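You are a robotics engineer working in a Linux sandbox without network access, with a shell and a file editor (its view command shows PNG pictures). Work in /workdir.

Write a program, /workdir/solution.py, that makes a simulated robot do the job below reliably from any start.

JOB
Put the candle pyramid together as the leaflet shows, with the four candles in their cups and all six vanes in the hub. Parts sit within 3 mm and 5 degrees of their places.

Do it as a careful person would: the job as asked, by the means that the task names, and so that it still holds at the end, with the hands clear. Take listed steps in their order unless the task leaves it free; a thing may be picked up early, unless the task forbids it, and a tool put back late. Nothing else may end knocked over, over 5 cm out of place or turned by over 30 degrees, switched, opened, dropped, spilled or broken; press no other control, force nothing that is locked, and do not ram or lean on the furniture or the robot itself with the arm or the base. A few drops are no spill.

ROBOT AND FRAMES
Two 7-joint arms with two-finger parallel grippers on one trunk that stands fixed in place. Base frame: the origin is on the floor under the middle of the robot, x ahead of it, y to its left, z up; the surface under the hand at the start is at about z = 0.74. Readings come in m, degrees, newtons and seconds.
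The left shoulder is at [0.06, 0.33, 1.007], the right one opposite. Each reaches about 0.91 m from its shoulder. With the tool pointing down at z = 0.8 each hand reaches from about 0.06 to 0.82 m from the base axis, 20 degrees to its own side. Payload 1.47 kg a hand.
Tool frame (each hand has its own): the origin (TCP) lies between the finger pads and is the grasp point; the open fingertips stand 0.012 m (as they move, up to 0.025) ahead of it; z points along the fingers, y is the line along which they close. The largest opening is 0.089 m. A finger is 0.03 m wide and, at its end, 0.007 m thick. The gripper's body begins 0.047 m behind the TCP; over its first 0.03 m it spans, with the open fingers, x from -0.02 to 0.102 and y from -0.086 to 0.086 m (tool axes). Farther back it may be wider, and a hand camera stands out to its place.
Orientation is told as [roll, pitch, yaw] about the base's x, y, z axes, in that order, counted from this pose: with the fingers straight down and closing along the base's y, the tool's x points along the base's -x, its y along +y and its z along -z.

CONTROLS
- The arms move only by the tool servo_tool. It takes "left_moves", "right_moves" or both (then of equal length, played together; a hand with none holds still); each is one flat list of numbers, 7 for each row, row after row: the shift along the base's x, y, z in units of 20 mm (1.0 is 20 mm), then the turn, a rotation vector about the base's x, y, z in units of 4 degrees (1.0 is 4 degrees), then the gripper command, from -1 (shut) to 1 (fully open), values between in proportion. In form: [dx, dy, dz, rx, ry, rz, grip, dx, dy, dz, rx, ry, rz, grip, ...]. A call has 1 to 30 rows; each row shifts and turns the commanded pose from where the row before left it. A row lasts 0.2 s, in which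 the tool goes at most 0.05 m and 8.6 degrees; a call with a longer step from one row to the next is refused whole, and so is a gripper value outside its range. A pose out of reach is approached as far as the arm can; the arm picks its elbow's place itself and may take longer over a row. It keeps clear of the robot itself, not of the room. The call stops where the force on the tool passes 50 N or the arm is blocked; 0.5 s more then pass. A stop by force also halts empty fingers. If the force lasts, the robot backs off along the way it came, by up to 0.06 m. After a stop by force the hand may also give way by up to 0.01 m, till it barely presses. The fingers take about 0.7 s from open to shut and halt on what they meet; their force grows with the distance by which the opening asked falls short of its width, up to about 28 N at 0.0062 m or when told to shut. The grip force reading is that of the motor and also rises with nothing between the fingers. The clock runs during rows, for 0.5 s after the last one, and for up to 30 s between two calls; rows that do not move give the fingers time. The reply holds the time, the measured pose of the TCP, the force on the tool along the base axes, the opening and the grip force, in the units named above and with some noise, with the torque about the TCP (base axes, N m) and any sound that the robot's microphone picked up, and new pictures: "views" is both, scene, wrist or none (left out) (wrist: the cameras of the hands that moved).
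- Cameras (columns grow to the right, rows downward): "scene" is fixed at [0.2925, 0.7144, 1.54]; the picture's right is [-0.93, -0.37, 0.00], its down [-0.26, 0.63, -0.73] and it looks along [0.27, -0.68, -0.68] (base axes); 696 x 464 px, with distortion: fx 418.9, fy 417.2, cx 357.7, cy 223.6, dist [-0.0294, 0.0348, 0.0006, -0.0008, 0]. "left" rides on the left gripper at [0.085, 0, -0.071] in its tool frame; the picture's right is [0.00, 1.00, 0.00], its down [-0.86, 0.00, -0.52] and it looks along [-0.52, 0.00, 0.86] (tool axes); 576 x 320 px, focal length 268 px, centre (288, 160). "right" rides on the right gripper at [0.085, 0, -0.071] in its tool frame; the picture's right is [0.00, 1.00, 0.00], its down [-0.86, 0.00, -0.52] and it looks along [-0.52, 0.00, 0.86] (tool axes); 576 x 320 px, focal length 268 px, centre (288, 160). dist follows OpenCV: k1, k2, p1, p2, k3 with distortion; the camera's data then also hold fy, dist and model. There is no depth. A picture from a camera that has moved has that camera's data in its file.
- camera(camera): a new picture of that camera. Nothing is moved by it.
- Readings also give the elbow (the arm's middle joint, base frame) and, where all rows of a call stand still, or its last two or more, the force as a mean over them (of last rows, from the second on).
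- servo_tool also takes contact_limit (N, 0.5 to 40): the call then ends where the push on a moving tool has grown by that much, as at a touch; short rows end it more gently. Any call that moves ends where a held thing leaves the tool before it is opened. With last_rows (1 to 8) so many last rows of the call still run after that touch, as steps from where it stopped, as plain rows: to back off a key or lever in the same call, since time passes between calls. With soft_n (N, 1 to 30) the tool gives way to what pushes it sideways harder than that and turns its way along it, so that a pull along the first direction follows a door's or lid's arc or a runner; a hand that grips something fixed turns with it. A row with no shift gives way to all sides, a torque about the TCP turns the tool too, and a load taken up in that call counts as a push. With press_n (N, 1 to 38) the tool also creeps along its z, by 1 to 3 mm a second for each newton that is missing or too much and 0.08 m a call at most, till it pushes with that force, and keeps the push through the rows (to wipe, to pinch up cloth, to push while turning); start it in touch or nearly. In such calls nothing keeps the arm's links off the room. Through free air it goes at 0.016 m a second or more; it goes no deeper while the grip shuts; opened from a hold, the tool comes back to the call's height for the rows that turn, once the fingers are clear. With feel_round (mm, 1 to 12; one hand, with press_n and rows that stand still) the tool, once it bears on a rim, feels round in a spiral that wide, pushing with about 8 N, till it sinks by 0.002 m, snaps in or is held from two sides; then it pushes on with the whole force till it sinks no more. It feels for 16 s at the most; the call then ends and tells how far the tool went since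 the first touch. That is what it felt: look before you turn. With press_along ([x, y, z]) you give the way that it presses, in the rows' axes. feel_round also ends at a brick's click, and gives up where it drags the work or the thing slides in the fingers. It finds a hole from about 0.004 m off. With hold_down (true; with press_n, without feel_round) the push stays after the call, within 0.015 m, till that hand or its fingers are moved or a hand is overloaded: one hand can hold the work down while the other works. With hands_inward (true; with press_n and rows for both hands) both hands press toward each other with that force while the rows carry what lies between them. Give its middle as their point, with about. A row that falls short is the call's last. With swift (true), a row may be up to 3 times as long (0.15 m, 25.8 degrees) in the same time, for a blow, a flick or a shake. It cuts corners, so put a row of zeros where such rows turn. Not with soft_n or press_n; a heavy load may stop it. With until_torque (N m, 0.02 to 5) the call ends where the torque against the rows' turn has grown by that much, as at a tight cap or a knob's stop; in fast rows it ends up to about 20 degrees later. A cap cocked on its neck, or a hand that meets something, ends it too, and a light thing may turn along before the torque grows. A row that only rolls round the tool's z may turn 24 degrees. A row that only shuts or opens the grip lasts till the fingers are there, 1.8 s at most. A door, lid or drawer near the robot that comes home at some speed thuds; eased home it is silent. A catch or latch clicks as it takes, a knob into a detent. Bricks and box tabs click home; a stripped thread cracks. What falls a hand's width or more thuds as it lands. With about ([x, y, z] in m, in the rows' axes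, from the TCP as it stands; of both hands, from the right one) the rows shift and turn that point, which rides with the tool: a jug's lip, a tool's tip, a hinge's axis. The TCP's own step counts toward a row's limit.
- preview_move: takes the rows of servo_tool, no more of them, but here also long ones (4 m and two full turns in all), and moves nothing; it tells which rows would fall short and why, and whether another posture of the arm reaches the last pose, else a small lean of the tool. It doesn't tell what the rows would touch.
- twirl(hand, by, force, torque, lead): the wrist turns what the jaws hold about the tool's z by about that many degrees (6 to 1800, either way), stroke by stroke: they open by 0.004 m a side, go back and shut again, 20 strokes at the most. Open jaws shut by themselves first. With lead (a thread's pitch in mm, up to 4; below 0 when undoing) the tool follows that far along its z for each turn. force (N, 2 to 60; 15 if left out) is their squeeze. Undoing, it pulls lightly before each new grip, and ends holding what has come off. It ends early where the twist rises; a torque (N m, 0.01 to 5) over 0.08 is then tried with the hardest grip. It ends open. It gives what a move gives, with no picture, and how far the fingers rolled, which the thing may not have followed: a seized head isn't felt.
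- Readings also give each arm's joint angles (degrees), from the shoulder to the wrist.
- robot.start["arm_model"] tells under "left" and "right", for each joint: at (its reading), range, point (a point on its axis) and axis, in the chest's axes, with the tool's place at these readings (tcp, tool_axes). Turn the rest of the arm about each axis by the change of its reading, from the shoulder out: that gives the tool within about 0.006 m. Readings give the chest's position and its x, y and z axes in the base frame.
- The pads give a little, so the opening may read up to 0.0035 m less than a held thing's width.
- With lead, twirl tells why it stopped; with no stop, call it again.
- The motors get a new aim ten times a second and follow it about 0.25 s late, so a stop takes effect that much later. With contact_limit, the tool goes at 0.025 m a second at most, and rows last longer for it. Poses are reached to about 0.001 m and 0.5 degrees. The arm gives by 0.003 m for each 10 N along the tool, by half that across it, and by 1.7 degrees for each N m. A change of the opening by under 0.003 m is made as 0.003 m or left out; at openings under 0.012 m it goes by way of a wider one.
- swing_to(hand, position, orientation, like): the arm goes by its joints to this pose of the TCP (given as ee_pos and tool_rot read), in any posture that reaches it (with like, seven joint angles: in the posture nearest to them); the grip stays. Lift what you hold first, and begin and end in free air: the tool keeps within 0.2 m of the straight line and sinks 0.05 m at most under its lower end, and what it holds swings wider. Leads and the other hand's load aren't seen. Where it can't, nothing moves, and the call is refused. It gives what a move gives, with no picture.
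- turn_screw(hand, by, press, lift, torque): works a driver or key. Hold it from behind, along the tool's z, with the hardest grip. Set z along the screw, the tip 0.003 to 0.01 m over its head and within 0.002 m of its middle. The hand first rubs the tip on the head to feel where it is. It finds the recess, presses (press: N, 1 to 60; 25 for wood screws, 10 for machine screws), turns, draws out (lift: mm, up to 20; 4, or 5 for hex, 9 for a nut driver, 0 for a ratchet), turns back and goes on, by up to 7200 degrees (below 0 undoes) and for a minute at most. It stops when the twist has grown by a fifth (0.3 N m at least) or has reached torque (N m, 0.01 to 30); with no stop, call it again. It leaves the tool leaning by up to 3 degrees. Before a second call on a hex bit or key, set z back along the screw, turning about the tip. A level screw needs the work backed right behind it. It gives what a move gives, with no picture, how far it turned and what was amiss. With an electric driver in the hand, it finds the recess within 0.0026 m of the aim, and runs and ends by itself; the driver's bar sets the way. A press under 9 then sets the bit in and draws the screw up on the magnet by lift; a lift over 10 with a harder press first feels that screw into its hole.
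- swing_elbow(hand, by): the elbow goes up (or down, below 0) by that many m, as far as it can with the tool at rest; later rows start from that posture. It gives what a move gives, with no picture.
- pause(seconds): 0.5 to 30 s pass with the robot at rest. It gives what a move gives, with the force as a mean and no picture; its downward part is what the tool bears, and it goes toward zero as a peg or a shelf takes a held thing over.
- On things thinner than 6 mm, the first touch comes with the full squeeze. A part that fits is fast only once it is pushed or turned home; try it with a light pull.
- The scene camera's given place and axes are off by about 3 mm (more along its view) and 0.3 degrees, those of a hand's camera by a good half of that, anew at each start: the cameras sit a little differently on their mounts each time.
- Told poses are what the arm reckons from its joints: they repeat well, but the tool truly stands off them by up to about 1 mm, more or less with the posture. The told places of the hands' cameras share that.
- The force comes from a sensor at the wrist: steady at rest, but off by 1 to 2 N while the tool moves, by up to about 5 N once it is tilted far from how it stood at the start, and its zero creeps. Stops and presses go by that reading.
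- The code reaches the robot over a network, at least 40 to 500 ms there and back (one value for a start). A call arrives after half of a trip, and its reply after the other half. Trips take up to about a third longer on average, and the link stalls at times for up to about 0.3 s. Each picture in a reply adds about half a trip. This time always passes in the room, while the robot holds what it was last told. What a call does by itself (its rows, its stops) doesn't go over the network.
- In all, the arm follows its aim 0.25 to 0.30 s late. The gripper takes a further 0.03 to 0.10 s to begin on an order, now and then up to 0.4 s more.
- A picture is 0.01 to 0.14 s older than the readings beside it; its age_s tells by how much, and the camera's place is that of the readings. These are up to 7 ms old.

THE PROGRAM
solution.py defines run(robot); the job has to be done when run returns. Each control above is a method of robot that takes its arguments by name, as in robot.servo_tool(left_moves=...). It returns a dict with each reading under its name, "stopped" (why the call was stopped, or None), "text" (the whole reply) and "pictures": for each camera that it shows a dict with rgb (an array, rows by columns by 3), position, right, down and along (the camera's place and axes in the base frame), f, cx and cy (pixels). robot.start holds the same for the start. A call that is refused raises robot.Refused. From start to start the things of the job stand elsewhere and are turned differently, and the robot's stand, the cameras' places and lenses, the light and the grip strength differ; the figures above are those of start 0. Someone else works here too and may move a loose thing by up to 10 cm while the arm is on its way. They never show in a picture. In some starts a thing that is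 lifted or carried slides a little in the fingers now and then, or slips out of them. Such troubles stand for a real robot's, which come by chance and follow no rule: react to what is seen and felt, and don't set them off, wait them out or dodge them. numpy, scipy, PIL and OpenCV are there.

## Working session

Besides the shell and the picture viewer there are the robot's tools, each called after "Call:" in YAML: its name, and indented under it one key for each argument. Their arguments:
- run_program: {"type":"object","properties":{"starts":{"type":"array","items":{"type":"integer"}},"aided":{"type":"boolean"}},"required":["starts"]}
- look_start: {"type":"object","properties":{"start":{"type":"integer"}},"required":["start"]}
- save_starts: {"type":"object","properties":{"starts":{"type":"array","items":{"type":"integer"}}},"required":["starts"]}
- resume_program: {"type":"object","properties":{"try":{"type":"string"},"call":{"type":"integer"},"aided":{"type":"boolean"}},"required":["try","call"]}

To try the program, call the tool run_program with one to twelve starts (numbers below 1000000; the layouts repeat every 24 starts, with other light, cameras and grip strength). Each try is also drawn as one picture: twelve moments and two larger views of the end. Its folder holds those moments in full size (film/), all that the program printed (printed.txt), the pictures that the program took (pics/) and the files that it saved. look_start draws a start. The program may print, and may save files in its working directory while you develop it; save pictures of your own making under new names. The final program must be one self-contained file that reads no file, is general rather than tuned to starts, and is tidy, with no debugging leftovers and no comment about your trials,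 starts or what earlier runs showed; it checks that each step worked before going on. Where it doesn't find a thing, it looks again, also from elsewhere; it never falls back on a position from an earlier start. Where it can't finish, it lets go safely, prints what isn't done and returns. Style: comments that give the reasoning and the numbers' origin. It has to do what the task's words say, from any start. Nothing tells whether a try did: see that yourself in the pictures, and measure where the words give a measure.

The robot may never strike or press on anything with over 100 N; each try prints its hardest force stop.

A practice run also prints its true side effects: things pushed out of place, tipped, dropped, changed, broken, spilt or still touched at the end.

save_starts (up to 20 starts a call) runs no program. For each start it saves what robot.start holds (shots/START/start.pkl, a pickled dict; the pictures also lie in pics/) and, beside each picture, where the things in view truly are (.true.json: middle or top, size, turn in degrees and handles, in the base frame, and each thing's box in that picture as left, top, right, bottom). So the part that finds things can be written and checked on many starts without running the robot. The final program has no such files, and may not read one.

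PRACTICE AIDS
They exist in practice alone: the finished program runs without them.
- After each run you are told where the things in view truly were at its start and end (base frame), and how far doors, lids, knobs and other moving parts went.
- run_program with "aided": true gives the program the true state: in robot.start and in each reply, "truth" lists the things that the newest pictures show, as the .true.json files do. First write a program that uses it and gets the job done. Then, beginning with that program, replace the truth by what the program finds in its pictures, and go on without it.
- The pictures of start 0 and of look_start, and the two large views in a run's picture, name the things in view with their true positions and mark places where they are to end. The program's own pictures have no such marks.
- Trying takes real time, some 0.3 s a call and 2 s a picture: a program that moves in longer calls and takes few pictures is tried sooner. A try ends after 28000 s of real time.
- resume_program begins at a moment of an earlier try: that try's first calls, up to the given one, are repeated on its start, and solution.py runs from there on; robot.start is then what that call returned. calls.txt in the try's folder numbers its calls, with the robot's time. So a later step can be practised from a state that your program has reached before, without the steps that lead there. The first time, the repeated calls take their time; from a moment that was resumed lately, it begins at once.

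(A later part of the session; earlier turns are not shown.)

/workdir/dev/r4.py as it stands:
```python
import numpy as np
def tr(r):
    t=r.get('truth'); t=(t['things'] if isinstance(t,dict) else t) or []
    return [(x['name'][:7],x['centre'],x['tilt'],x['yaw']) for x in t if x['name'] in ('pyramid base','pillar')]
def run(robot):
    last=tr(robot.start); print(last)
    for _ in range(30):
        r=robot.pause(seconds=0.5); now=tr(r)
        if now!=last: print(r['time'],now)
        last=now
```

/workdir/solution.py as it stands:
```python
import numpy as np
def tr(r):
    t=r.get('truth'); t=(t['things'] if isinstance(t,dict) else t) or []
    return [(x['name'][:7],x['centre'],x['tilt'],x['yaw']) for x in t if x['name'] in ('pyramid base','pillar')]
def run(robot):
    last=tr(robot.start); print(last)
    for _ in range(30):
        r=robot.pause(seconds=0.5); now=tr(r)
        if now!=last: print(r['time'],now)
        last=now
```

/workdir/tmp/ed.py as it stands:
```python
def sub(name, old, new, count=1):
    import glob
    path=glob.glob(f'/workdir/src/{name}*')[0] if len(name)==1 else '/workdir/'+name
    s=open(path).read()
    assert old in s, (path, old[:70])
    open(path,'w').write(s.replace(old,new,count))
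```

Call:
resume_program:
  try: "059_start8040"
  call: 223
  aided: true

```text
start 8040: the program ran to its end; ended at 403 s after 30 calls; force stops 0; side effects: pyramid pillar0 on the floor; pyramid pillar1 is still touched; picture: runs/061_start8040/film.png
truly, at the start (base frame, m): pyramid base middle [0.532, -0.1, 0.764], turned -97.0 degrees; turntable middle [0.677, -0.291, 0.854], turned -89.0 degrees; wooden fir tree middle [0.518, -0.291, 0.777], turned 148.0 degrees; pillar middle [0.725, -0.403, 0.825], turned -65.0 degrees; pillar middle [0.746, -0.448, 0.825], turned -65.0 degrees; bridge bar middle [0.418, 0.136, 0.747], turned 54.0 degrees; candle middle [0.517, -0.399, 0.781], turned -89.0 degrees; candle middle [0.563, -0.398, 0.781], turned -89.0 degrees; candle middle [0.518, -0.445, 0.781], turned -89.0 degrees; candle middle [0.564, -0.444, 0.781], turned -89.0 degrees; vane hub middle [0.567, 0.102, 0.765], turned -98.0 degrees; vane middle [0.676, 0.446, 0.753], turned -10.0 degrees; vane middle [0.561, 0.2, 0.753], turned -171.0 degrees; vane middle [0.723, 0.221, 0.763], turned 0.0 degrees; vane middle [0.723, 0.169, 0.763], turned 0.0 degrees; vane middle [0.488, 0.361, 0.753], turned -148.0 degrees
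truly, at the end (base frame, m): pyramid base middle [0.538, -0.083, 0.764], turned -98.0 degrees; turntable middle [0.537, -0.083, 0.872], turned -72.0 degrees; wooden fir tree middle [0.537, -0.083, 0.855], turned 30.0 degrees; pillar middle [0.076, -0.687, 0.009], turned -120.0 degrees; pillar middle [0.547, -0.011, 0.845], turned -109.0 degrees; bridge bar middle [0.418, 0.136, 0.747], turned 54.0 degrees; candle middle [0.517, -0.399, 0.781], turned -89.0 degrees; candle middle [0.563, -0.398, 0.781], turned -89.0 degrees; candle middle [0.518, -0.445, 0.781], turned -89.0 degrees; candle middle [0.564, -0.444, 0.781], turned -89.0 degrees; vane hub middle [0.567, 0.102, 0.765], turned -98.0 degrees; vane middle [0.676, 0.446, 0.753], turned -10.0 degrees; vane middle [0.561, 0.2, 0.753], turned -171.0 degrees; vane middle [0.723, 0.221, 0.763], turned 0.0 degrees; vane middle [0.723, 0.169, 0.763], turned 0.0 degrees; vane middle [0.488, 0.361, 0.753], turned -148.0 degrees
[('pyramid', [0.538, -0.083, 0.764], 0, -98.0), ('pillar', [0.453, -0.287, 0.749], 90, -124.0), ('pillar', [0.547, -0.011, 0.845], 4, -109.0)]
370.0 [('pyramid', [0.538, -0.083, 0.764], 0, -98.0), ('pillar', [0.281, -0.544, 0.749], 90, -124.0), ('pillar', [0.547, -0.011, 0.845], 4, -109.0)]
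371.2 [('pyramid', [0.538, -0.083, 0.764], 0, -98.0), ('pillar', [0.188, -0.684, 0.749], 90, -124.0), ('pillar', [0.547, -0.011, 0.845], 4, -109.0)]
372.3 [('pyramid', [0.538, -0.083, 0.764], 0, -98.0), ('pillar', [0.077, -0.684, 0.016], 93, -139.0), ('pillar', [0.547, -0.011, 0.845], 4, -109.0)]
373.5 [('pyramid', [0.538, -0.083, 0.764], 0, -98.0), ('pillar', [0.076, -0.687, 0.009], 90, -120.0), ('pillar', [0.547, -0.011, 0.845], 4, -109.0)]
```

View /workdir/tmp/v.png

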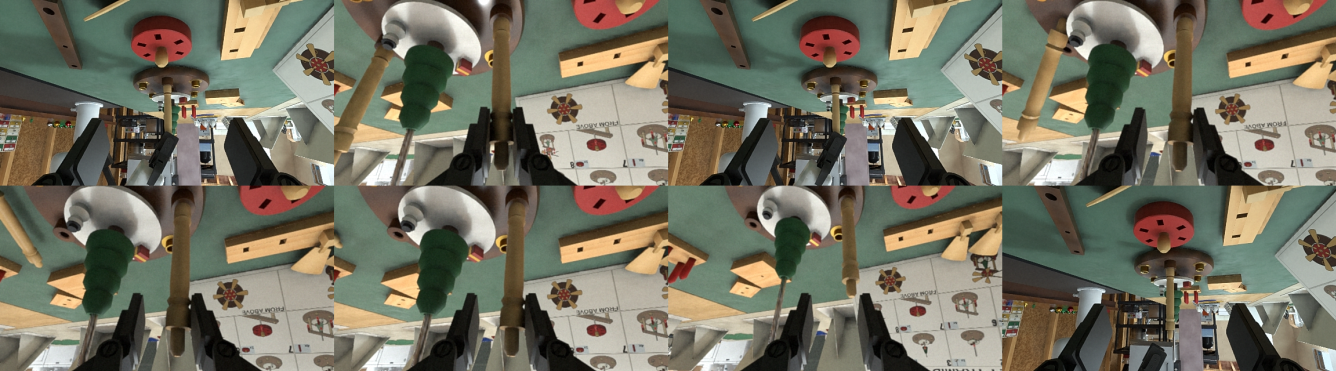

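```bash
cd /workdir && cat > dev/chat2.py <<'E'
import numpy as np, time, collections
def tr(r):
    t=r.get('truth'); t=(t['things'] if isinstance(t,dict) else t) or []
    b=[x for x in t if x['name']=='pyramid base'][0]
    p=min([x for x in t if x['name']=='pillar'],key=lambda x:np.linalg.norm(np.array(x['centre'])-r['right_ee_pos']),default=dict(centre=[0,0,0],tilt=90,yaw=0))
    return b,p
def run(robot):
    r=robot.start
    G=lambda w: round(2*w/88.8-1,5)
    rnd=np.random.default_rng(int(time.time()))
    home=np.array(r['right_ee_pos']); res=collections.defaultdict(list); log=open('log.txt','w')
    def row(d=(0,0,0),rv=(0,0,0),grip=-1): return [*(np.array(d)/0.02),*(np.array(rv)/4),grip]
    def mv(rows,**k): return robot.servo_tool(right_moves=rows,**k)
    off=(home-tr(r)[1]['centre'])[:2]
    r=mv(row(grip=G(19))*4); r=mv(row(grip=G(26))*2)
    for k in range(N):
        b,p=tr(r)
        if p['centre'][2]<0.84 or p.get('tilt',0)>5 or np.linalg.norm(np.subtract(p['centre'],r['right_ee_pos']))>0.09: print('out',k);break
        goal=np.r_[np.array(p['centre'])[:2]+off,home[2]-0.0005]
        r=mv(row(goal-r['right_ee_pos'],grip=G(26))+row(grip=G(26))+row()*2)
        mode=MODES[k%len(MODES)]; dz,t,widths=mode; a=rnd.uniform(0,6.28)
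        rv=np.array([np.cos(a),np.sin(a),0])*t
        time.sleep(rnd.random()*0.2)
        r=mv(row((0,0,dz*0.001),rv)+row()*2,about=[0,0,-0.135]); b0,p0=tr(r); F=r['right_wrist_force']
        r=mv(sum([row(grip=G(w))*5 for w in widths],[])); w=r['right_gripper_width']
        r=mv(row((0,0,0),grip=G(max(26,widths[-1])))+row((0,0,0),-rv,grip=G(26))+row(grip=G(26)),about=[0,0,-0.135]); b,p=tr(r)
        moved=int(round(1000*np.linalg.norm(np.subtract(b['centre'],b0['centre'])))); spin=int((p['yaw']-p0['yaw']+180)%360-180)
        print(mode,round(np.degrees(a)),p0['centre'][2],p0['tilt'],F,w,'->',moved,spin,p['centre'][2],p['tilt'],file=log,flush=True)
        res[mode].append((moved,spin,p['tilt']))
    for m,v in res.items(): print(m,len(v),[x for x in v if x[0]>1 or abs(x[1])>10 or x[2]>1])
N=200
MODES=[(0.7,1.3,w) for w in ((36,),(21,),(19,),(18.2,21.3))]
E
cp dev/chat2.py solution.py
```

```text
(no output)
```

Call:
resume_program:
  try: "048_start7004"
  call: 162
  aided: true

```text
start 7004: the program ran to its end; ended at 295 s after 6 calls; force stops 0; side effects: none; picture: runs/062_start7004/film.png
truly, at the start (base frame, m): pyramid base middle [0.594, -0.01, 0.764], turned -92.0 degrees; turntable middle [0.699, -0.223, 0.854], turned -90.0 degrees; wooden fir tree middle [0.491, -0.171, 0.777], turned -179.0 degrees; pillar middle [0.772, -0.336, 0.825], turned -103.0 degrees; pillar middle [0.761, -0.385, 0.825], turned -103.0 degrees; bridge bar middle [0.363, -0.026, 0.747], turned 114.0 degrees; candle middle [0.522, -0.302, 0.781], turned -119.0 degrees; candle middle [0.562, -0.325, 0.781], turned -119.0 degrees; candle middle [0.5, -0.343, 0.781], turned -119.0 degrees; candle middle [0.54, -0.365, 0.781], turned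 -119.0 degrees; vane hub middle [0.58, 0.175, 0.765], turned 173.0 degrees; vane middle [0.723, 0.425, 0.763], turned 0.0 degrees; vane middle [0.57, 0.372, 0.753], turned -65.0 degrees; vane middle [0.723, 0.321, 0.763], turned 0.0 degrees; vane middle [0.64, 0.54, 0.753], turned 4.0 degrees; vane middle [0.416, 0.302, 0.753], turned 33.0 degrees
truly, at the end (base frame, m): pyramid base middle [0.638, -0.042, 0.764], turned -71.0 degrees; turntable middle [0.637, -0.042, 0.872], turned -80.0 degrees; wooden fir tree middle [0.637, -0.043, 0.855], turned -40.0 degrees; pillar middle [0.772, -0.336, 0.825], turned -103.0 degrees; pillar middle [0.772, -0.119, 0.749], turned -55.0 degrees; candle middle [0.522, -0.302, 0.781], turned -119.0 degrees; candle middle [0.562, -0.325, 0.781], turned -119.0 degrees; candle middle [0.5, -0.343, 0.781], turned -119.0 degrees; candle middle [0.54, -0.365, 0.781], turned -119.0 degrees; vane hub middle [0.58, 0.175, 0.765], turned 173.0 degrees; vane middle [0.723, 0.425, 0.763], turned 0.0 degrees; vane middle [0.57, 0.372, 0.753], turned -65.0 degrees; vane middle [0.723, 0.321, 0.763], turned 0.0 degrees; vane middle [0.64, 0.54, 0.753], turned 4.0 degrees; vane middle [0.416, 0.302, 0.753], turned 33.0 degrees; vane middle [0.321, 0.4, 0.748], turned 0.0 degrees
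out 1
(0.7, 1.3, (36,)) 1 [(54, 22, 90)]
```

```bash
cd /workdir && sed -i 's/^MODES=.*/MODES=[(0.7,1.3,w) for w in ((19,),(18.2,21.3))]/' dev/chat2.py && cp dev/chat2.py solution.py
```

```text
(no output)
```

Call:
resume_program:
  try: "048_start7004"
  call: 162
  aided: true

```text
start 7004: the program ran to its end; ended at 437 s after 86 calls; force stops 0; side effects: none; picture: runs/063_start7004/film.png
truly, at the start (base frame, m): pyramid base middle [0.594, -0.01, 0.764], turned -92.0 degrees; turntable middle [0.699, -0.223, 0.854], turned -90.0 degrees; wooden fir tree middle [0.491, -0.171, 0.777], turned -179.0 degrees; pillar middle [0.772, -0.336, 0.825], turned -103.0 degrees; pillar middle [0.761, -0.385, 0.825], turned -103.0 degrees; bridge bar middle [0.363, -0.026, 0.747], turned 114.0 degrees; candle middle [0.522, -0.302, 0.781], turned -119.0 degrees; candle middle [0.562, -0.325, 0.781], turned -119.0 degrees; candle middle [0.5, -0.343, 0.781], turned -119.0 degrees; candle middle [0.54, -0.365, 0.781], turned -119.0 degrees; vane hub middle [0.58, 0.175, 0.765], turned 173.0 degrees; vane middle [0.723, 0.425, 0.763], turned 0.0 degrees; vane middle [0.57, 0.372, 0.753], turned -65.0 degrees; vane middle [0.723, 0.321, 0.763], turned 0.0 degrees; vane middle [0.64, 0.54, 0.753], turned 4.0 degrees; vane middle [0.416, 0.302, 0.753], turned 33.0 degrees
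truly, at the end (base frame, m): pyramid base middle [0.595, -0.012, 0.764], turned -92.0 degrees; turntable middle [0.595, -0.012, 0.872], turned -68.0 degrees; wooden fir tree middle [0.596, -0.012, 0.855], turned -157.0 degrees; pillar middle [0.772, -0.336, 0.825], turned -103.0 degrees; pillar middle [0.578, -0.234, 0.756], turned -12.0 degrees; candle middle [0.522, -0.303, 0.781], turned -119.0 degrees; candle middle [0.562, -0.325, 0.781], turned -119.0 degrees; candle middle [0.5, -0.343, 0.781], turned -119.0 degrees; candle middle [0.54, -0.365, 0.781], turned -119.0 degrees; vane hub middle [0.58, 0.175, 0.765], turned 173.0 degrees; vane middle [0.723, 0.425, 0.763], turned 0.0 degrees; vane middle [0.57, 0.372, 0.753], turned -65.0 degrees; vane middle [0.723, 0.321, 0.763], turned 0.0 degrees; vane middle [0.64, 0.54, 0.753], turned 4.0 degrees; vane middle [0.416, 0.302, 0.753], turned 33.0 degrees; vane middle [0.321, 0.4, 0.748], turned 0.0 degrees
out 21
(0.7, 1.3, (19,)) 11 [(1, 43, 83)]
(0.7, 1.3, (18.2, 21.3)) 10 [(0, 29, 0)]
```

```bash
cd /workdir && tail -12 runs/063_start7004/log.txt
```

```text
(0.7, 1.3, (18.2, 21.3)) 112 0.845 1 [0.3, 0.1, 0.9] 0.0216 -> 0 0 0.845 0
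(0.7, 1.3, (19,)) 1 0.845 1 [-0.3, -0.1, 0.8] 0.0184 -> 1 7 0.845 0
(0.7, 1.3, (18.2, 21.3)) 275 0.846 1 [-0.2, -0.2, 0.3] 0.0216 -> 0 0 0.845 0
(0.7, 1.3, (19,)) 262 0.846 1 [0.3, -0.6, 0.1] 0.0184 -> 0 0 0.845 0
(0.7, 1.3, (18.2, 21.3)) 191 0.845 1 [0.0, -0.7, 0.0] 0.0216 -> 0 0 0.845 0
(0.7, 1.3, (19,)) 261 0.845 2 [0.8, -0.5, 0.2] 0.0184 -> 0 0 0.845 0
(0.7, 1.3, (18.2, 21.3)) 230 0.846 1 [0.1, 0.0, 0.5] 0.0216 -> 0 0 0.845 0
(0.7, 1.3, (19,)) 313 0.845 1 [0.4, -0.6, 0.4] 0.0184 -> 0 0 0.844 0
(0.7, 1.3, (18.2, 21.3)) 74 0.845 1 [-0.2, -0.1, 0.9] 0.0216 -> 0 0 0.845 0
(0.7, 1.3, (19,)) 123 0.845 2 [0.1, -0.1, 0.1] 0.0184 -> 0 -10 0.845 0
(0.7, 1.3, (18.2, 21.3)) 171 0.845 1 [-0.2, -0.3, 0.4] 0.0216 -> 0 29 0.845 0
(0.7, 1.3, (19,)) 341 0.845 1 [-0.1, -0.4, 0.1] 0.0184 -> 1 43 0.756 83
```

```bash
cd /workdir && sed -i 's/range(30)/range(6)/' dev/r4.py && cp dev/r4.py solution.py
```

```text
(no output)
```

Call:
resume_program:
  try: "063_start7004"
  call: 247
  aided: true

```text
start 7004: the program ran to its end; ended at 443 s after 6 calls; force stops 0; side effects: none; picture: runs/064_start7004/film.png
truly, at the start (base frame, m): pyramid base middle [0.594, -0.01, 0.764], turned -92.0 degrees; turntable middle [0.699, -0.223, 0.854], turned -90.0 degrees; wooden fir tree middle [0.491, -0.171, 0.777], turned -179.0 degrees; pillar middle [0.772, -0.336, 0.825], turned -103.0 degrees; pillar middle [0.761, -0.385, 0.825], turned -103.0 degrees; bridge bar middle [0.363, -0.026, 0.747], turned 114.0 degrees; candle middle [0.522, -0.302, 0.781], turned -119.0 degrees; candle middle [0.562, -0.325, 0.781], turned -119.0 degrees; candle middle [0.5, -0.343, 0.781], turned -119.0 degrees; candle middle [0.54, -0.365, 0.781], turned -119.0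 degrees; vane hub middle [0.58, 0.175, 0.765], turned 173.0 degrees; vane middle [0.723, 0.425, 0.763], turned 0.0 degrees; vane middle [0.57, 0.372, 0.753], turned -65.0 degrees; vane middle [0.723, 0.321, 0.763], turned 0.0 degrees; vane middle [0.64, 0.54, 0.753], turned 4.0 degrees; vane middle [0.416, 0.302, 0.753], turned 33.0 degrees
truly, at the end (base frame, m): pyramid base middle [0.595, -0.012, 0.764], turned -92.0 degrees; turntable middle [0.595, -0.012, 0.872], turned -68.0 degrees; wooden fir tree middle [0.596, -0.012, 0.855], turned -157.0 degrees; pillar middle [0.772, -0.336, 0.825], turned -103.0 degrees; pillar middle [0.578, -0.234, 0.756], turned -12.0 degrees; candle middle [0.522, -0.303, 0.781], turned -119.0 degrees; candle middle [0.562, -0.325, 0.781], turned -119.0 degrees; candle middle [0.5, -0.343, 0.781], turned -119.0 degrees; candle middle [0.54, -0.365, 0.781], turned -119.0 degrees; vane hub middle [0.58, 0.175, 0.765], turned 173.0 degrees; vane middle [0.723, 0.425, 0.763], turned 0.0 degrees; vane middle [0.57, 0.372, 0.753], turned -65.0 degrees; vane middle [0.723, 0.321, 0.763], turned 0.0 degrees; vane middle [0.64, 0.54, 0.753], turned 4.0 degrees; vane middle [0.416, 0.302, 0.753], turned 33.0 degrees; vane middle [0.321, 0.4, 0.748], turned 0.0 degrees
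[('pyramid', [0.595, -0.012, 0.764], 0, -92.0), ('pillar', [0.772, -0.336, 0.825], 0, -103.0), ('pillar', [0.574, -0.232, 0.763], 88, -3.0)]
437.0 [('pyramid', [0.595, -0.012, 0.764], 0, -92.0), ('pillar', [0.772, -0.336, 0.825], 0, -103.0), ('pillar', [0.578, -0.234, 0.756], 83, -12.0)]
```

```bash
cd /workdir && tail -3 runs/063_start7004/calls.txt
```

```text
246 434.0 s servo_tool
247 435.8 s servo_tool
248 437.3 s servo_tool
```

```bash
cd /workdir && python3 - <<'E'
import sys; sys.path.insert(0,'tmp')
from ed import sub
sub('dev/chat2.py','rv=np.array([np.cos(a),np.sin(a),0])*t','rv=np.array([np.cos(a)*t,np.sin(a)*t,4])')
sub('dev/chat2.py','''        r=mv(row((0,0,dz*0.001),rv)+row()*2,about=[0,0,-0.135]); b0,p0=tr(r); F=r['right_wrist_force']
''','''        r=mv(row((0,0,0.0007),rv)+row()*2,about=[-off[0],-off[1],-0.135]); F0=r['right_wrist_force'][2]
        for _ in range(6 if dz else 0):
            r=mv(row((0,0,-0.0003))*2,contact_limit=4)
            if r['right_wrist_force'][2]>F0+dz: break
        b0,p0=tr(r); F=r['right_wrist_force']
''')
sub('dev/chat2.py','about=[0,0,-0.135]); b,p=tr(r)','about=[-off[0],-off[1],-0.135]); b,p=tr(r)')
sub('dev/chat2.py',"p0['tilt'],F,w","p0['tilt'],p0['yaw'],F,w")
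E
sed -i 's/^MODES=.*/MODES=[(1.0,1.3,(18.2,21.3))]/' dev/chat2.py && cp dev/chat2.py solution.py
```

```text
(no output)
```

Call:
resume_program:
  try: "048_start7004"
  call: 162
  aided: true

```text
start 7004: the program ran to its end; ended at 1117 s after 514 calls; force stops 0; side effects: pyramid pillar1 is still touched; picture: runs/065_start7004/film.png
truly, at the start (base frame, m): pyramid base middle [0.594, -0.01, 0.764], turned -92.0 degrees; turntable middle [0.699, -0.223, 0.854], turned -90.0 degrees; wooden fir tree middle [0.491, -0.171, 0.777], turned -179.0 degrees; pillar middle [0.772, -0.336, 0.825], turned -103.0 degrees; pillar middle [0.761, -0.385, 0.825], turned -103.0 degrees; bridge bar middle [0.363, -0.026, 0.747], turned 114.0 degrees; candle middle [0.522, -0.302, 0.781], turned -119.0 degrees; candle middle [0.562, -0.325, 0.781], turned -119.0 degrees; candle middle [0.5, -0.343, 0.781], turned -119.0 degrees; candle middle [0.54, -0.365, 0.781], turned -119.0 degrees; vane hub middle [0.58, 0.175, 0.765], turned 173.0 degrees; vane middle [0.723, 0.425, 0.763], turned 0.0 degrees; vane middle [0.57, 0.372, 0.753], turned -65.0 degrees; vane middle [0.723, 0.321, 0.763], turned 0.0 degrees; vane middle [0.64, 0.54, 0.753], turned 4.0 degrees; vane middle [0.416, 0.302, 0.753], turned 33.0 degrees
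truly, at the end (base frame, m): pyramid base middle [0.597, -0.016, 0.764], turned -90.0 degrees; turntable middle [0.597, -0.016, 0.872], turned -69.0 degrees; wooden fir tree middle [0.597, -0.016, 0.855], turned -168.0 degrees; pillar middle [0.772, -0.336, 0.825], turned -103.0 degrees; pillar middle [0.591, -0.124, 0.859], turned -13.0 degrees; bridge bar middle [0.363, -0.026, 0.747], turned 114.0 degrees; candle middle [0.522, -0.302, 0.781], turned -119.0 degrees; candle middle [0.562, -0.325, 0.781], turned -119.0 degrees; candle middle [0.5, -0.343, 0.781], turned -119.0 degrees; candle middle [0.54, -0.365, 0.781], turned -119.0 degrees; vane hub middle [0.58, 0.175, 0.765], turned 173.0 degrees; vane middle [0.723, 0.425, 0.763], turned 0.0 degrees; vane middle [0.57, 0.372, 0.753], turned -65.0 degrees; vane middle [0.723, 0.321, 0.763], turned 0.0 degrees; vane middle [0.64, 0.54, 0.753], turned 4.0 degrees; vane middle [0.416, 0.302, 0.753], turned 33.0 degrees
out 80
(1.0, 1.3, (18.2, 21.3)) 80 [(2, -13, 0), (0, 18, 0), (2, 87, 0), (1, -45, 0), (2, 52, 0), (0, 67, 0), (1, 23, 0), (1, -48, 13)]
```

```bash
cd /workdir && tail -8 runs/065_start7004/log.txt
```

```text
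(1.0, 1.3, (18.2, 21.3)) 228 0.845 1 9.0 [-0.9, -0.3, 2.1] 0.0216 -> 0 0 0.844 0
(1.0, 1.3, (18.2, 21.3)) 83 0.845 1 13.0 [-0.9, 0.3, 2.3] 0.0216 -> 0 0 0.845 0
(1.0, 1.3, (18.2, 21.3)) 128 0.845 1 17.0 [-0.8, 0.1, 2.3] 0.0216 -> 0 1 0.844 0
(1.0, 1.3, (18.2, 21.3)) 297 0.845 1 21.0 [-0.6, 0.5, 3.1] 0.0216 -> 0 0 0.844 0
(1.0, 1.3, (18.2, 21.3)) 342 0.845 1 25.0 [-0.5, 0.4, 2.3] 0.0216 -> 0 -1 0.845 0
(1.0, 1.3, (18.2, 21.3)) 277 0.845 1 27.0 [-0.6, 0.3, 1.9] 0.0216 -> 0 0 0.845 0
(1.0, 1.3, (18.2, 21.3)) 185 0.845 1 31.0 [0.0, 0.2, 2.7] 0.0216 -> 0 0 0.844 0
(1.0, 1.3, (18.2, 21.3)) 337 0.845 2 35.0 [-0.3, 0.5, 1.8] 0.0216 -> 1 -48 0.859 13
```

```bash
cd /workdir && ls src dev && wc -l src/*.py && cat src/h_work.py
```

```text
dev:
alarm.py
awk.py
chat.py
chat2.py
collect.py
creep.py
drop.py
elbow.py
far.py
hooks.py
offset.py
probe.py
r1.py
r2.py
r3.py
r4.py
stop.py
stop1.py
tobar.py

src:
a_geometry.py
b_parts.py
c_vision.py
d_search.py
e_motion.py
f_plan.py
g_look.py
h_work.py
   246 src/a_geometry.py
   212 src/b_parts.py
   210 src/c_vision.py
   379 src/d_search.py
   428 src/e_motion.py
   357 src/f_plan.py
   262 src/g_look.py
   467 src/h_work.py
  2561 total


# ---------------------------------------------------------------------------
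# Handling the parts.
# ---------------------------------------------------------------------------

def backed_off(tool, distance=STAND_OFF):
    return tool @ shift(z=-distance)


def steps_along(way, size):
    """Offsets that cover this way in even steps of at most this size."""
    count = int(np.linalg.norm(way) / size) + 1
    return np.outer(np.arange(1, count + 1) / count, way)


def close_on(rig, arm, part, grip):
    """Go in along the fingers and close them. The part is then counted as held."""
    tool = part.pose @ grip.tool
    rig.straight(arm, backed_off(tool, 0.035))
    if rig.feel(arm, steps_along((tool - arm.tool)[:3, 3], 0.003)) and gap(arm.tool, tool) > 0.003:
        rig.straight(arm, backed_off(tool))
        raise Trouble(f"the {arm.name} hand met something on its way to the {part.kind}")
    rig.set_opening(arm, 0)
    # The reading may be up to 3.5 mm under the true width.
    spare = 0.012 if grip.rough else 0.0015
    if not max(grip.width - 0.003 - spare, MM) < arm.opening < grip.width + spare:
        rig.set_opening(arm, grip.opening)
        rig.straight(arm, backed_off(tool))
        raise Trouble(f"the {arm.name} hand didn't get hold of the {part.kind}")
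    arm.held, arm.grip, arm.hold = part, grip, inverse(arm.tool) @ part.pose
    if not grip.rough:  # the pads have moved it into the middle between them
        arm.hold = shift(y=-(arm.hold @ grip.tool)[1, 3]) @ arm.hold


def let_go(rig, arm, opening):
    arm.held = None
    rig.set_opening(arm, opening)
    rig.straight(arm, backed_off(arm.tool), 0.008, slack=STAND_OFF / 2)


def check_hold(rig, arm, views, others=()):
    """Measure how the held part lies in the fingers, together with these other parts."""
    part = arm.held
    support = refit(rig, views, [part, *others], reach=10)
    if (support[part] or 0) < 0.6:
        hold = arm.hold
        find_in_hand(rig, arm, views)
        slipped = refit(rig, views, [part, *others])
        if (slipped[part] or 0) > (support[part] or 0) + 0.08:  # among so many guesses, one may fit a little better by chance
            support = slipped
        else:
            arm.hold, part.pose = hold, arm.tool @ hold
    if (support[part] or 0) < CLEARLY_SHOWN:
        raise Trouble(f"the {part.kind} isn't in the fingers as it should be")
    return support


def pick(rig, arm, part, grip):
    """Close on a part and lift it. If it jams and brings its holder along, both are put back."""
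    in_holder, before = over_mat(part) > 0.003, rig.load_on(arm)
    close_on(rig, arm, part, grip)
    rig.straight(arm, shift(z=LIFT) @ arm.tool, 0.008)
    weight = rig.load_on(arm) - before
    dbg("   weight %s %.2f" % (part.kind, weight), in_holder)  #D
    # The rack weighs 2.2 N, the turntable and the hub 0.8 N, the other parts less; the reading is good to 0.5 N.
    if in_holder and weight > (1.2 if part.kind == "vane" else 1.8):
        rig.feel(arm, steps_along(-UP * LIFT, 0.002))
        let_go(rig, arm, grip.opening)
        raise Trouble(f"the {part.kind} has jammed in its holder")


def approach(rig, plan):
    """Bring the hand to where it can go straight in for the plan's grip, if there is a free way."""
    rig.park(rig.other(plan.arm))
    tool = plan.part.pose @ plan.grip.tool
    return rig.try_travel(plan.arm, backed_off(tool), plan.grip.opening, then=tool)


def take_up(rig, parts, plans_for):
    """Pick one of these parts up, by the first of `plans_for(parts)` that has a free way. A close
    picture is taken first; where it shows the part lying otherwise, the plans are made anew."""
    views, part = [], None
    for _ in range(5):
        plans = plans_for(parts)
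        if not plans:
            break
        plan = next((plan for plan in plans if approach(rig, plan)), None)
        if not plan:
            continue  # those that had no way now cost more, so others come up
        views = [rig.snap(plan.arm)] + (views if plan.part is part else [])
        arm, part, grip = plan.arm, plan.part, plan.grip
        dbg("take", part.kind, arm.name, "price %.1f" % plan.price, "grip", fmt(grip.tool), "w %.0f" % (grip.width * 1000), "second" * bool(plan.second), "stop" * (plan.stop is not None))  #D
        rig.failures.append((arm, part.pose @ grip.tool))  # until it has proved good
        if not borne_out(rig, views, part, refit(rig, views, [part], reach=8)[part]):
            raise Trouble(f"the {part.kind} isn't where it was seen")
        settle(part)
        for rise in (0, MM):
            raised = replace(grip, tool=inverse(part.pose) @ shift(z=rise) @ part.pose @ grip.tool)
            if np.isfinite(station_costs(rig, arm, part, part.pose[None], [raised], LIFT)[0, 0]):
                pick(rig, arm, part, raised)
                return plan
    raise Trouble(f"found no way to take up the {parts[0].kind}")


def pass_on(rig, giver, second):
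    """Hand the held part to the other hand, which takes it with the grip `second`."""
    part, taker = giver.held, rig.other(giver)
    for pose in itertools.islice(meetings(rig, part, giver, giver.grip_now, second), 8):
        giving, taking = pose @ giver.grip_now.tool, pose @ second.tool
        rig.park(taker)
        if rig.try_travel(giver, giving, then=backed_off(giving)) \
                and rig.try_travel(taker, backed_off(taking), second.opening, then=taking):
            break
    else:
        raise Trouble(f"found no place to hand the {part.kind} over")
    check_hold(rig, giver, [rig.snap(taker), rig.snap(giver)])
    if hands_apart(giver.grip_now, second) < 0:
        raise Trouble(f"the {part.kind} has slid too far to be handed over")
    close_on(rig, taker, part, second)
    let_go(rig, giver, giver.grip.opening)
    return taker


def lay_down(rig, arm, poses):
    """Put the held part down at the handiest of these poses."""
    part, grip = arm.held, arm.grip_now
    # With the fingertips right down at the mat, the part is let go from a little higher.
    for above in (0.002, 0.006, 0.015):
        prices = station_costs(rig, arm, part, shift(z=above) @ poses, [grip], LIFT)[0]
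        for (index,) in ranked(prices)[:5]:
            if rig.try_travel(arm, shift(z=LIFT) @ poses[index] @ grip.tool, then=poses[index] @ grip.tool):
                rig.feel(arm, steps_along(-UP * (LIFT - 0.008), 0.003)) or rig.feel(arm, steps_along(-UP * 0.009, MM))
                rig.straight(arm, shift(z=MM) @ arm.tool)
                part.pose = poses[index]
                let_go(rig, arm, grip.opening)
                views = [rig.snap(arm)]
                if not borne_out(rig, views, part, refit(rig, views, [part], reach=8)[part]):
                    raise Trouble(f"the {part.kind} has rolled over where it was laid down")
                return settle(part)
    raise Trouble(f"found no place to lay the {part.kind} down")


def way_in(rig, part, seat, height):
    """The part's pose at this height over its seat."""
    pose = seat.pose @ shift(z=height)
    if part.kind == "bar":
        # Until the bar is on, the shaft may lean. The bar goes over its top
        # where it is, and sets it upright before it comes to the tenons.
        shaft = rig.one("turntable").pose
        crossing = carry(shaft, (0, 0, pose[2, 3] - shaft[2, 3]))
        pose[:2, 3] += (crossing - pose[:3, 3])[:2] * np.clip((height - 0.025) / 0.03, 0, 1)
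    return pose


def sits(part, seat):
    """The task's 3 mm and 5 degrees."""
    return gap(part.pose, seat.pose) < 0.003 and tilt(inverse(seat.pose) @ part.pose) < 5


def go_to_seat(rig, arm):
    """Bring the held part over the handiest free seat."""
    part, seats = arm.held, free_seats(rig, arm.held.kind)
    # Of a part that is the same upside down, the end away from the hand is called its foot.
    ends = arm.hold @ symmetries(part.kind)[::len(spins(part.kind))]
    arm.hold = max(ends, key=lambda hold: np.linalg.norm(hold[:3, 3]))
    part.pose = arm.tool @ arm.hold
    prices = seat_costs(rig, arm, part, seats, [arm.grip_now])[0]
    for s, t in ranked(prices)[:6]:
        seat = replace(seats[s], local=seats[s].local @ spins(part.kind)[t])
        hovering = way_in(rig, part, seat, seat.depth + HOVER)
        if rig.try_travel(arm, hovering @ inverse(arm.hold), then=seat.pose @ inverse(arm.hold)):
            return seat
    raise Trouble(f"found no way to a seat for the {part.kind}")


class Seating:
    """Putting the held part into a seat, while the other hand watches from the side."""
    # Beside the seat's carriers, these seated parts show where it is, or must be there for it.
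    LANDMARKS = {"bar": ("turntable", "pillar"), "vane": ("vane",)}

    def __init__(self, rig, arm):
        self.rig, self.arm, self.part, watcher = rig, arm, arm.held, rig.other(arm)
        rig.park(watcher)
        self.seat = seat = go_to_seat(rig, arm)
        self.entry = arm.tool
        self.marks = carriers(seat.carrier) + [part for part in rig.all_of(*self.LANDMARKS.get(self.part.kind, ())) if part.seat]
        edges = np.vstack([carry(part.pose, np.vstack([part.shape.points, part.shape.surface[0][:200]]))
                           for part in [self.part] + self.marks])
        round_mouth = edges[np.argsort(np.linalg.norm(edges - carry(seat.pose, (0, 0, seat.depth + 0.01)), axis=1))[:240:2]]
        home = self.tool_at(0)
        stations = [arm.tool, *glide(arm.tool, home, step=0.02), *glide(home, backed_off(home), step=0.025)]
        self.eyes = [arm] + [watcher] * watch(rig, watcher, round_mouth, stations)

    def tool_at(self, height):
        return way_in(self.rig, self.part, self.seat, height) @ inverse(self.arm.hold)

    def measure(self, search=False):
        views = [self.rig.snap(eye) for eye in self.eyes]
        if search and self.part.kind == "vane":
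            find_rotor(self.rig, views)
        support = check_hold(self.rig, self.arm, views, self.marks)
        for mark in self.marks:
            rest_is_there = any((support[under] or 0) > CLEARLY_SHOWN for under in carriers(mark)[1:])
            if rest_is_there and clearly_gone(self.rig, views, mark, support[mark]):
                forget(self.rig, mark)
                raise Trouble(f"a {mark.kind} has left its seat")
        carrier = self.seat.carrier
        if support[carrier] is not None and support[carrier] < CLEARLY_SHOWN:
            raise Trouble(f"the {carrier.kind} isn't where it was")

    def line_up(self):
        """Come to 5 mm over the mouth, and look again until that changes little. Tells whether it got there."""
        for degrees in (1, 1, 2, 3):
            self.rig.straight(self.arm, self.tool_at(self.seat.depth + 0.005), 0.006)
            self.measure()
            error = as_step(inverse(self.part.pose) @ way_in(self.rig, self.part, self.seat, self.seat.depth + 0.005))
            if np.linalg.norm(error[:2]) < 0.002 and np.linalg.norm(error[3:]) < np.radians(degrees):
                return True
        return False

    def lower(self, limit):
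        """Feel the way down, in rows of 1 mm where a touch is likely: at the mouth, at the bar's
        tenons and at the bottom. The arm lands less exactly when it also turns, so it doesn't.
        Tells whether the part came right down; one that misses stops on the rim, 10 mm or more too high."""
        likely = [self.seat.depth - MM, 0.0] + [(PILLAR_TENON - 2) * MM] * (self.part.kind == "bar")
        heights = [self.seat.depth + 0.004]
        while heights[-1] > -0.003:
            heights.append(heights[-1] - (MM if min(abs(heights[-1] - height) for height in likely) < 0.0055 else 0.003))
        offsets = [(way_in(self.rig, self.part, self.seat, height) - self.part.pose)[:3, 3] for height in heights]
        unloaded = self.arm.force[2]
        self.rig.feel(self.arm, offsets, limit)
        came_down = gap(self.part.pose, self.seat.pose) < 0.005
        dbg("   lowered:", fmt(inverse(self.seat.pose) @ self.part.pose), "F", self.arm.force.round(1))  #D
        # The hand eases off till under 1 N is left, so that nothing springs back when it opens.
        for _ in range(4):
            self.rig.feel(self.arm, [UP * 0.4 * MM, UP * 0.8 * MM])
            if self.arm.force[2] < unloaded + 1:
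                break
        return came_down

    def looks_in(self):
        """Seat and fingers hide most of the part by now, so the pictures overrule
        the touch only if they clearly show that it isn't there."""
        views = [self.rig.snap(eye) for eye in self.eyes]
        support = refit(self.rig, views, [self.part] + self.marks, reach=8)
        dbg("   measured", fmt(inverse(self.seat.pose) @ self.part.pose), "F", self.arm.force.round(1))  #D
        return not clearly_gone(self.rig, views, self.part, support[self.part])

    def set_upright(self):
        """A pillar that is let go with a lean of over half a degree may rock itself out of its socket.
        The pictures tell the lean to about 0.2 degrees."""
        for _ in range(3):
            stance = inverse(self.seat.pose) @ self.part.pose
            if tilt(stance) < 0.2:
                break
            upright = self.seat.pose @ frame(stance[:3, 3]) @ turn("z", heading(stance))
            self.rig.straight(self.arm, upright @ inverse(self.arm.hold))
            self.measure()
            dbg("   upright", fmt(inverse(self.seat.pose) @ self.part.pose), "F", self.arm.force.round(1))  #D

    def rocks(self):
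        """Whether the pillar's head moves from picture to picture. A correlation is blind to changes
        of exposure; it stays over 0.9 for a tremble of a pixel, and falls to about 0.5 for a sway of a degree."""
        head = carry(self.part.pose, (0, 0, (PILLAR_LENGTH - PILLAR_TENON) * MM))
        views = [self.rig.snap(self.arm) for _ in range(3)]
        patches = [cv2.getRectSubPix(cv2.GaussianBlur(view.rgb, (0, 0), 2), (60, 60), view.project(head).tolist()).ravel()
                   for view in views]
        dbg("   ROCKS %.3f" % np.corrcoef(patches).min(), views[0].project(head).round())  #D
        return np.corrcoef(patches).min() < 0.85

    def bring_to_rest(self):
        """Watch the pillar while the open fingers are still round it, and take it again if it rocks."""
        for _ in range(4):
            self.set_upright()
            self.arm.held = None
            self.rig.set_opening(self.arm, self.arm.grip.release)
            if not self.rocks():
                break
            self.rig.set_opening(self.arm, 0)
            self.arm.held = self.part
            self.measure()

    def put_in(self):
        """Tells whether the part is in; if not, it is over the seat again."""
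        self.measure(search=True)
        if gap(self.arm.tool, self.tool_at(self.seat.depth + HOVER)) > 0.015:
            return False  # the seat has moved, or the part has slid: plan the way anew
        self.rig.failures.append((self.arm, self.tool_at(0)))  # until it has proved good
        for limit in (4.0, 6.0, 8.0):  # newtons; a part that is a little off needs a push to slide down the chamfer
            if not self.line_up():
                break
            if self.lower(limit) and self.looks_in():
                if self.part.kind == "pillar":
                    self.bring_to_rest()
                self.rig.failures.pop()
                return True
            self.draw_out(0.005)
        self.draw_out(HOVER)
        return False

    def draw_out(self, over_mouth):
        rise = self.seat.depth + over_mouth - (inverse(self.seat.pose) @ self.part.pose)[2, 3]
        self.rig.straight(self.arm, frame(self.seat.pose[:3, 2] * rise) @ self.arm.tool, 0.006)

    def retreat(self):
        """Go back along the seat's axis to the height that the hand came from, whatever has become
        of the part. Any other way out would drag the pyramid along."""
        axis = self.seat.pose[:3, 2]
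        rise = max((self.entry - self.arm.tool)[:3, 3] @ axis, 0)
        self.rig.straight(self.arm, frame(axis * rise) @ self.arm.tool, 0.006)

    def stays(self):
        views = [self.rig.snap(eye) for eye in self.eyes]
        self.part.pose = self.seat.pose
        if self.part.kind in ("hub", "vane"):
            find_rotor(self.rig, views)
        support = refit(self.rig, views, [self.part] + self.marks, reach=8)[self.part]
        dbg("   SEATED", self.part.kind, fmt(inverse(self.seat.pose) @ self.part.pose), support)  #D
        return (support is None or support > CLEARLY_SHOWN) and sits(self.part, self.seat)

    def leave(self):
        """Let go, and see that the part stays; in doubt, look from elsewhere too."""
        if self.part.kind == "vane":
            self.seat.local = self.seat.local @ DROOP
        self.part.seat = self.seat
        let_go(self.rig, self.arm, self.arm.grip.release)
        if not self.stays():
            watch(self.rig, self.arm, carry(self.seat.pose, self.part.shape.surface[0][:120]), [self.rig.other(self.arm).tool])
            if not self.stays():
                self.part.seat = None
                raise Trouble(f"the {self.part.kind} hasn't stayed in its seat")


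def seat_part(rig, arm):
    for _ in range(3):
        seating = Seating(rig, arm)
        try:
            went_in = seating.put_in()
        except MISHAPS:
            seating.retreat()
            raise
        if went_in:
            return seating.leave()
    raise Trouble(f"the {arm.held.kind} wouldn't go into its seat")


def carry_out(rig, parts, plans_for):
    plan = take_up(rig, parts, plans_for)
    attempt = rig.failures[-1]
    if plan.stop is not None:
        check_hold(rig, plan.arm, [rig.snap(plan.arm)])
        lay_down(rig, plan.arm, plan.stop[None])
    else:
        seat_part(rig, pass_on(rig, plan.arm, plan.second) if plan.second else plan.arm)
    rig.failures = [failure for failure in rig.failures if failure is not attempt]


# ---------------------------------------------------------------------------
# The job.
# ---------------------------------------------------------------------------

def missing(rig):
    """How many parts of each kind aren't in the pyramid yet, in the leaflet's order."""
    counts = {kind: KIT[kind] - sum(bool(part.seat) for part in rig.all_of(kind)) for kind in STEPS}
    return {kind: count for kind, count in counts.items() if count}


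def put_away(rig, arm):
    lay_down(rig, arm, mat_poses(rig, arm.held, arm.grip_now))


def make_room(rig):
    """Fetch the vanes that the finished pyramid would put out of reach."""
    for vane in rig.all_of("vane"):
        if early_move(rig, vane):
            carry_out(rig, [vane], lambda parts: early_move(rig, *parts))


def next_part(rig, setbacks):
    """Take the leaflet's next step, or bring its part nearer to it."""
    kind = next(iter(missing(rig)))
    loose = [part for part in rig.all_of(kind) if not part.seat]
    holder = next((arm for arm in rig.arms if arm.held), None)
    if not rig.all_of("base") or not loose:
        raise Trouble(f"can't find the {kind if rig.all_of('base') else 'base'}")
    if holder and holder.held.kind == kind and holder.grip.release and setbacks % 2:
        seat_part(rig, holder)
    elif holder:
        put_away(rig, holder)
    elif kind == "turntable" and not rig.room_made:
        make_room(rig)
        rig.room_made = True
    else:
        carry_out(rig, loose, Planner(rig, loose[0], free_seats(rig, kind)).plans)


def inspect(rig):
    """Look the finished pyramid over from both sides. A part that no picture shows is to be done again."""
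    parts, verdicts = rig.all_of("base", *STEPS), []
    for arm in rig.arms:
        rig.park(rig.other(arm))
        for kinds in (("hub", "vane"), ("candle", "tree")):
            points = np.vstack([carry(part.pose, part.shape.surface[0][:30]) for part in rig.all_of(*kinds)])
            if watch(rig, arm, points, [rig.other(arm).tool], (0.28, 0.34)):
                views = [rig.snap(arm)]
                find_rotor(rig, views)
                verdicts.append(refit(rig, views, parts))
    for part in parts:
        supports = [verdict[part] for verdict in verdicts if verdict[part] is not None]
        dbg("   inspected", part.kind, np.round(supports, 2), part.seat and fmt(inverse(part.seat.pose) @ part.pose))  #D
        if supports and max(supports) < CLEARLY_SHOWN:
            if part.seat:
                forget(rig, part)
            raise Trouble(f"the {part.kind} isn't in its place")


def assemble(rig):
    """Work through the leaflet. After any trouble the mat is surveyed again, since things may
    have moved. Ten setbacks with no part gained mean that trying on won't help."""
    setbacks, best, surveyed = 0, sum(KIT.values()), False
    surveyed = rig.mat is not None  #D
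    while setbacks < 10:
        checkpoint(rig)  #D
        try:
            if not surveyed:
                survey(rig)
                surveyed = True
            if not missing(rig):
                return inspect(rig)
            next_part(rig, setbacks)
        except (*MISHAPS, rig.robot.Refused) as trouble:
            print(f"Setback: {trouble}.")
            dbg("TROUBLE", trouble)  #D
            setbacks, surveyed = setbacks + 1, False
        if sum(missing(rig).values()) < best:
            setbacks, best = 0, sum(missing(rig).values())


def set_down(rig, arm):
    """The last resort for a held part: lower it till it touches something, and let go."""
    rig.feel(arm, steps_along(-UP * max(over_mat(arm.held), MM), 0.003))
    let_go(rig, arm, arm.grip.opening)


def wind_up(rig):
    """Leave both hands empty and clear of the work, and tell how the job stands."""
    for arm in rig.arms:
        for way in (put_away, set_down):
            with contextlib.suppress(*MISHAPS, rig.robot.Refused):
                if arm.held:
                    way(rig, arm)
    for arm in rig.arms:
        with contextlib.suppress(*MISHAPS, rig.robot.Refused):
            rig.park(arm)
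    undone = ", ".join(f"{count} x {kind}" for kind, count in missing(rig).items())
    print(f"Not done; still to be put in: {undone}." if undone else "The candle pyramid is put together.")


def run(robot):
    rig = Rig(robot)
    with contextlib.suppress(Trouble, robot.Refused):  # the planned ways may still work from where the arms are
        rig.unwind()
    try:
        assemble(rig)
    finally:
        wind_up(rig)
```

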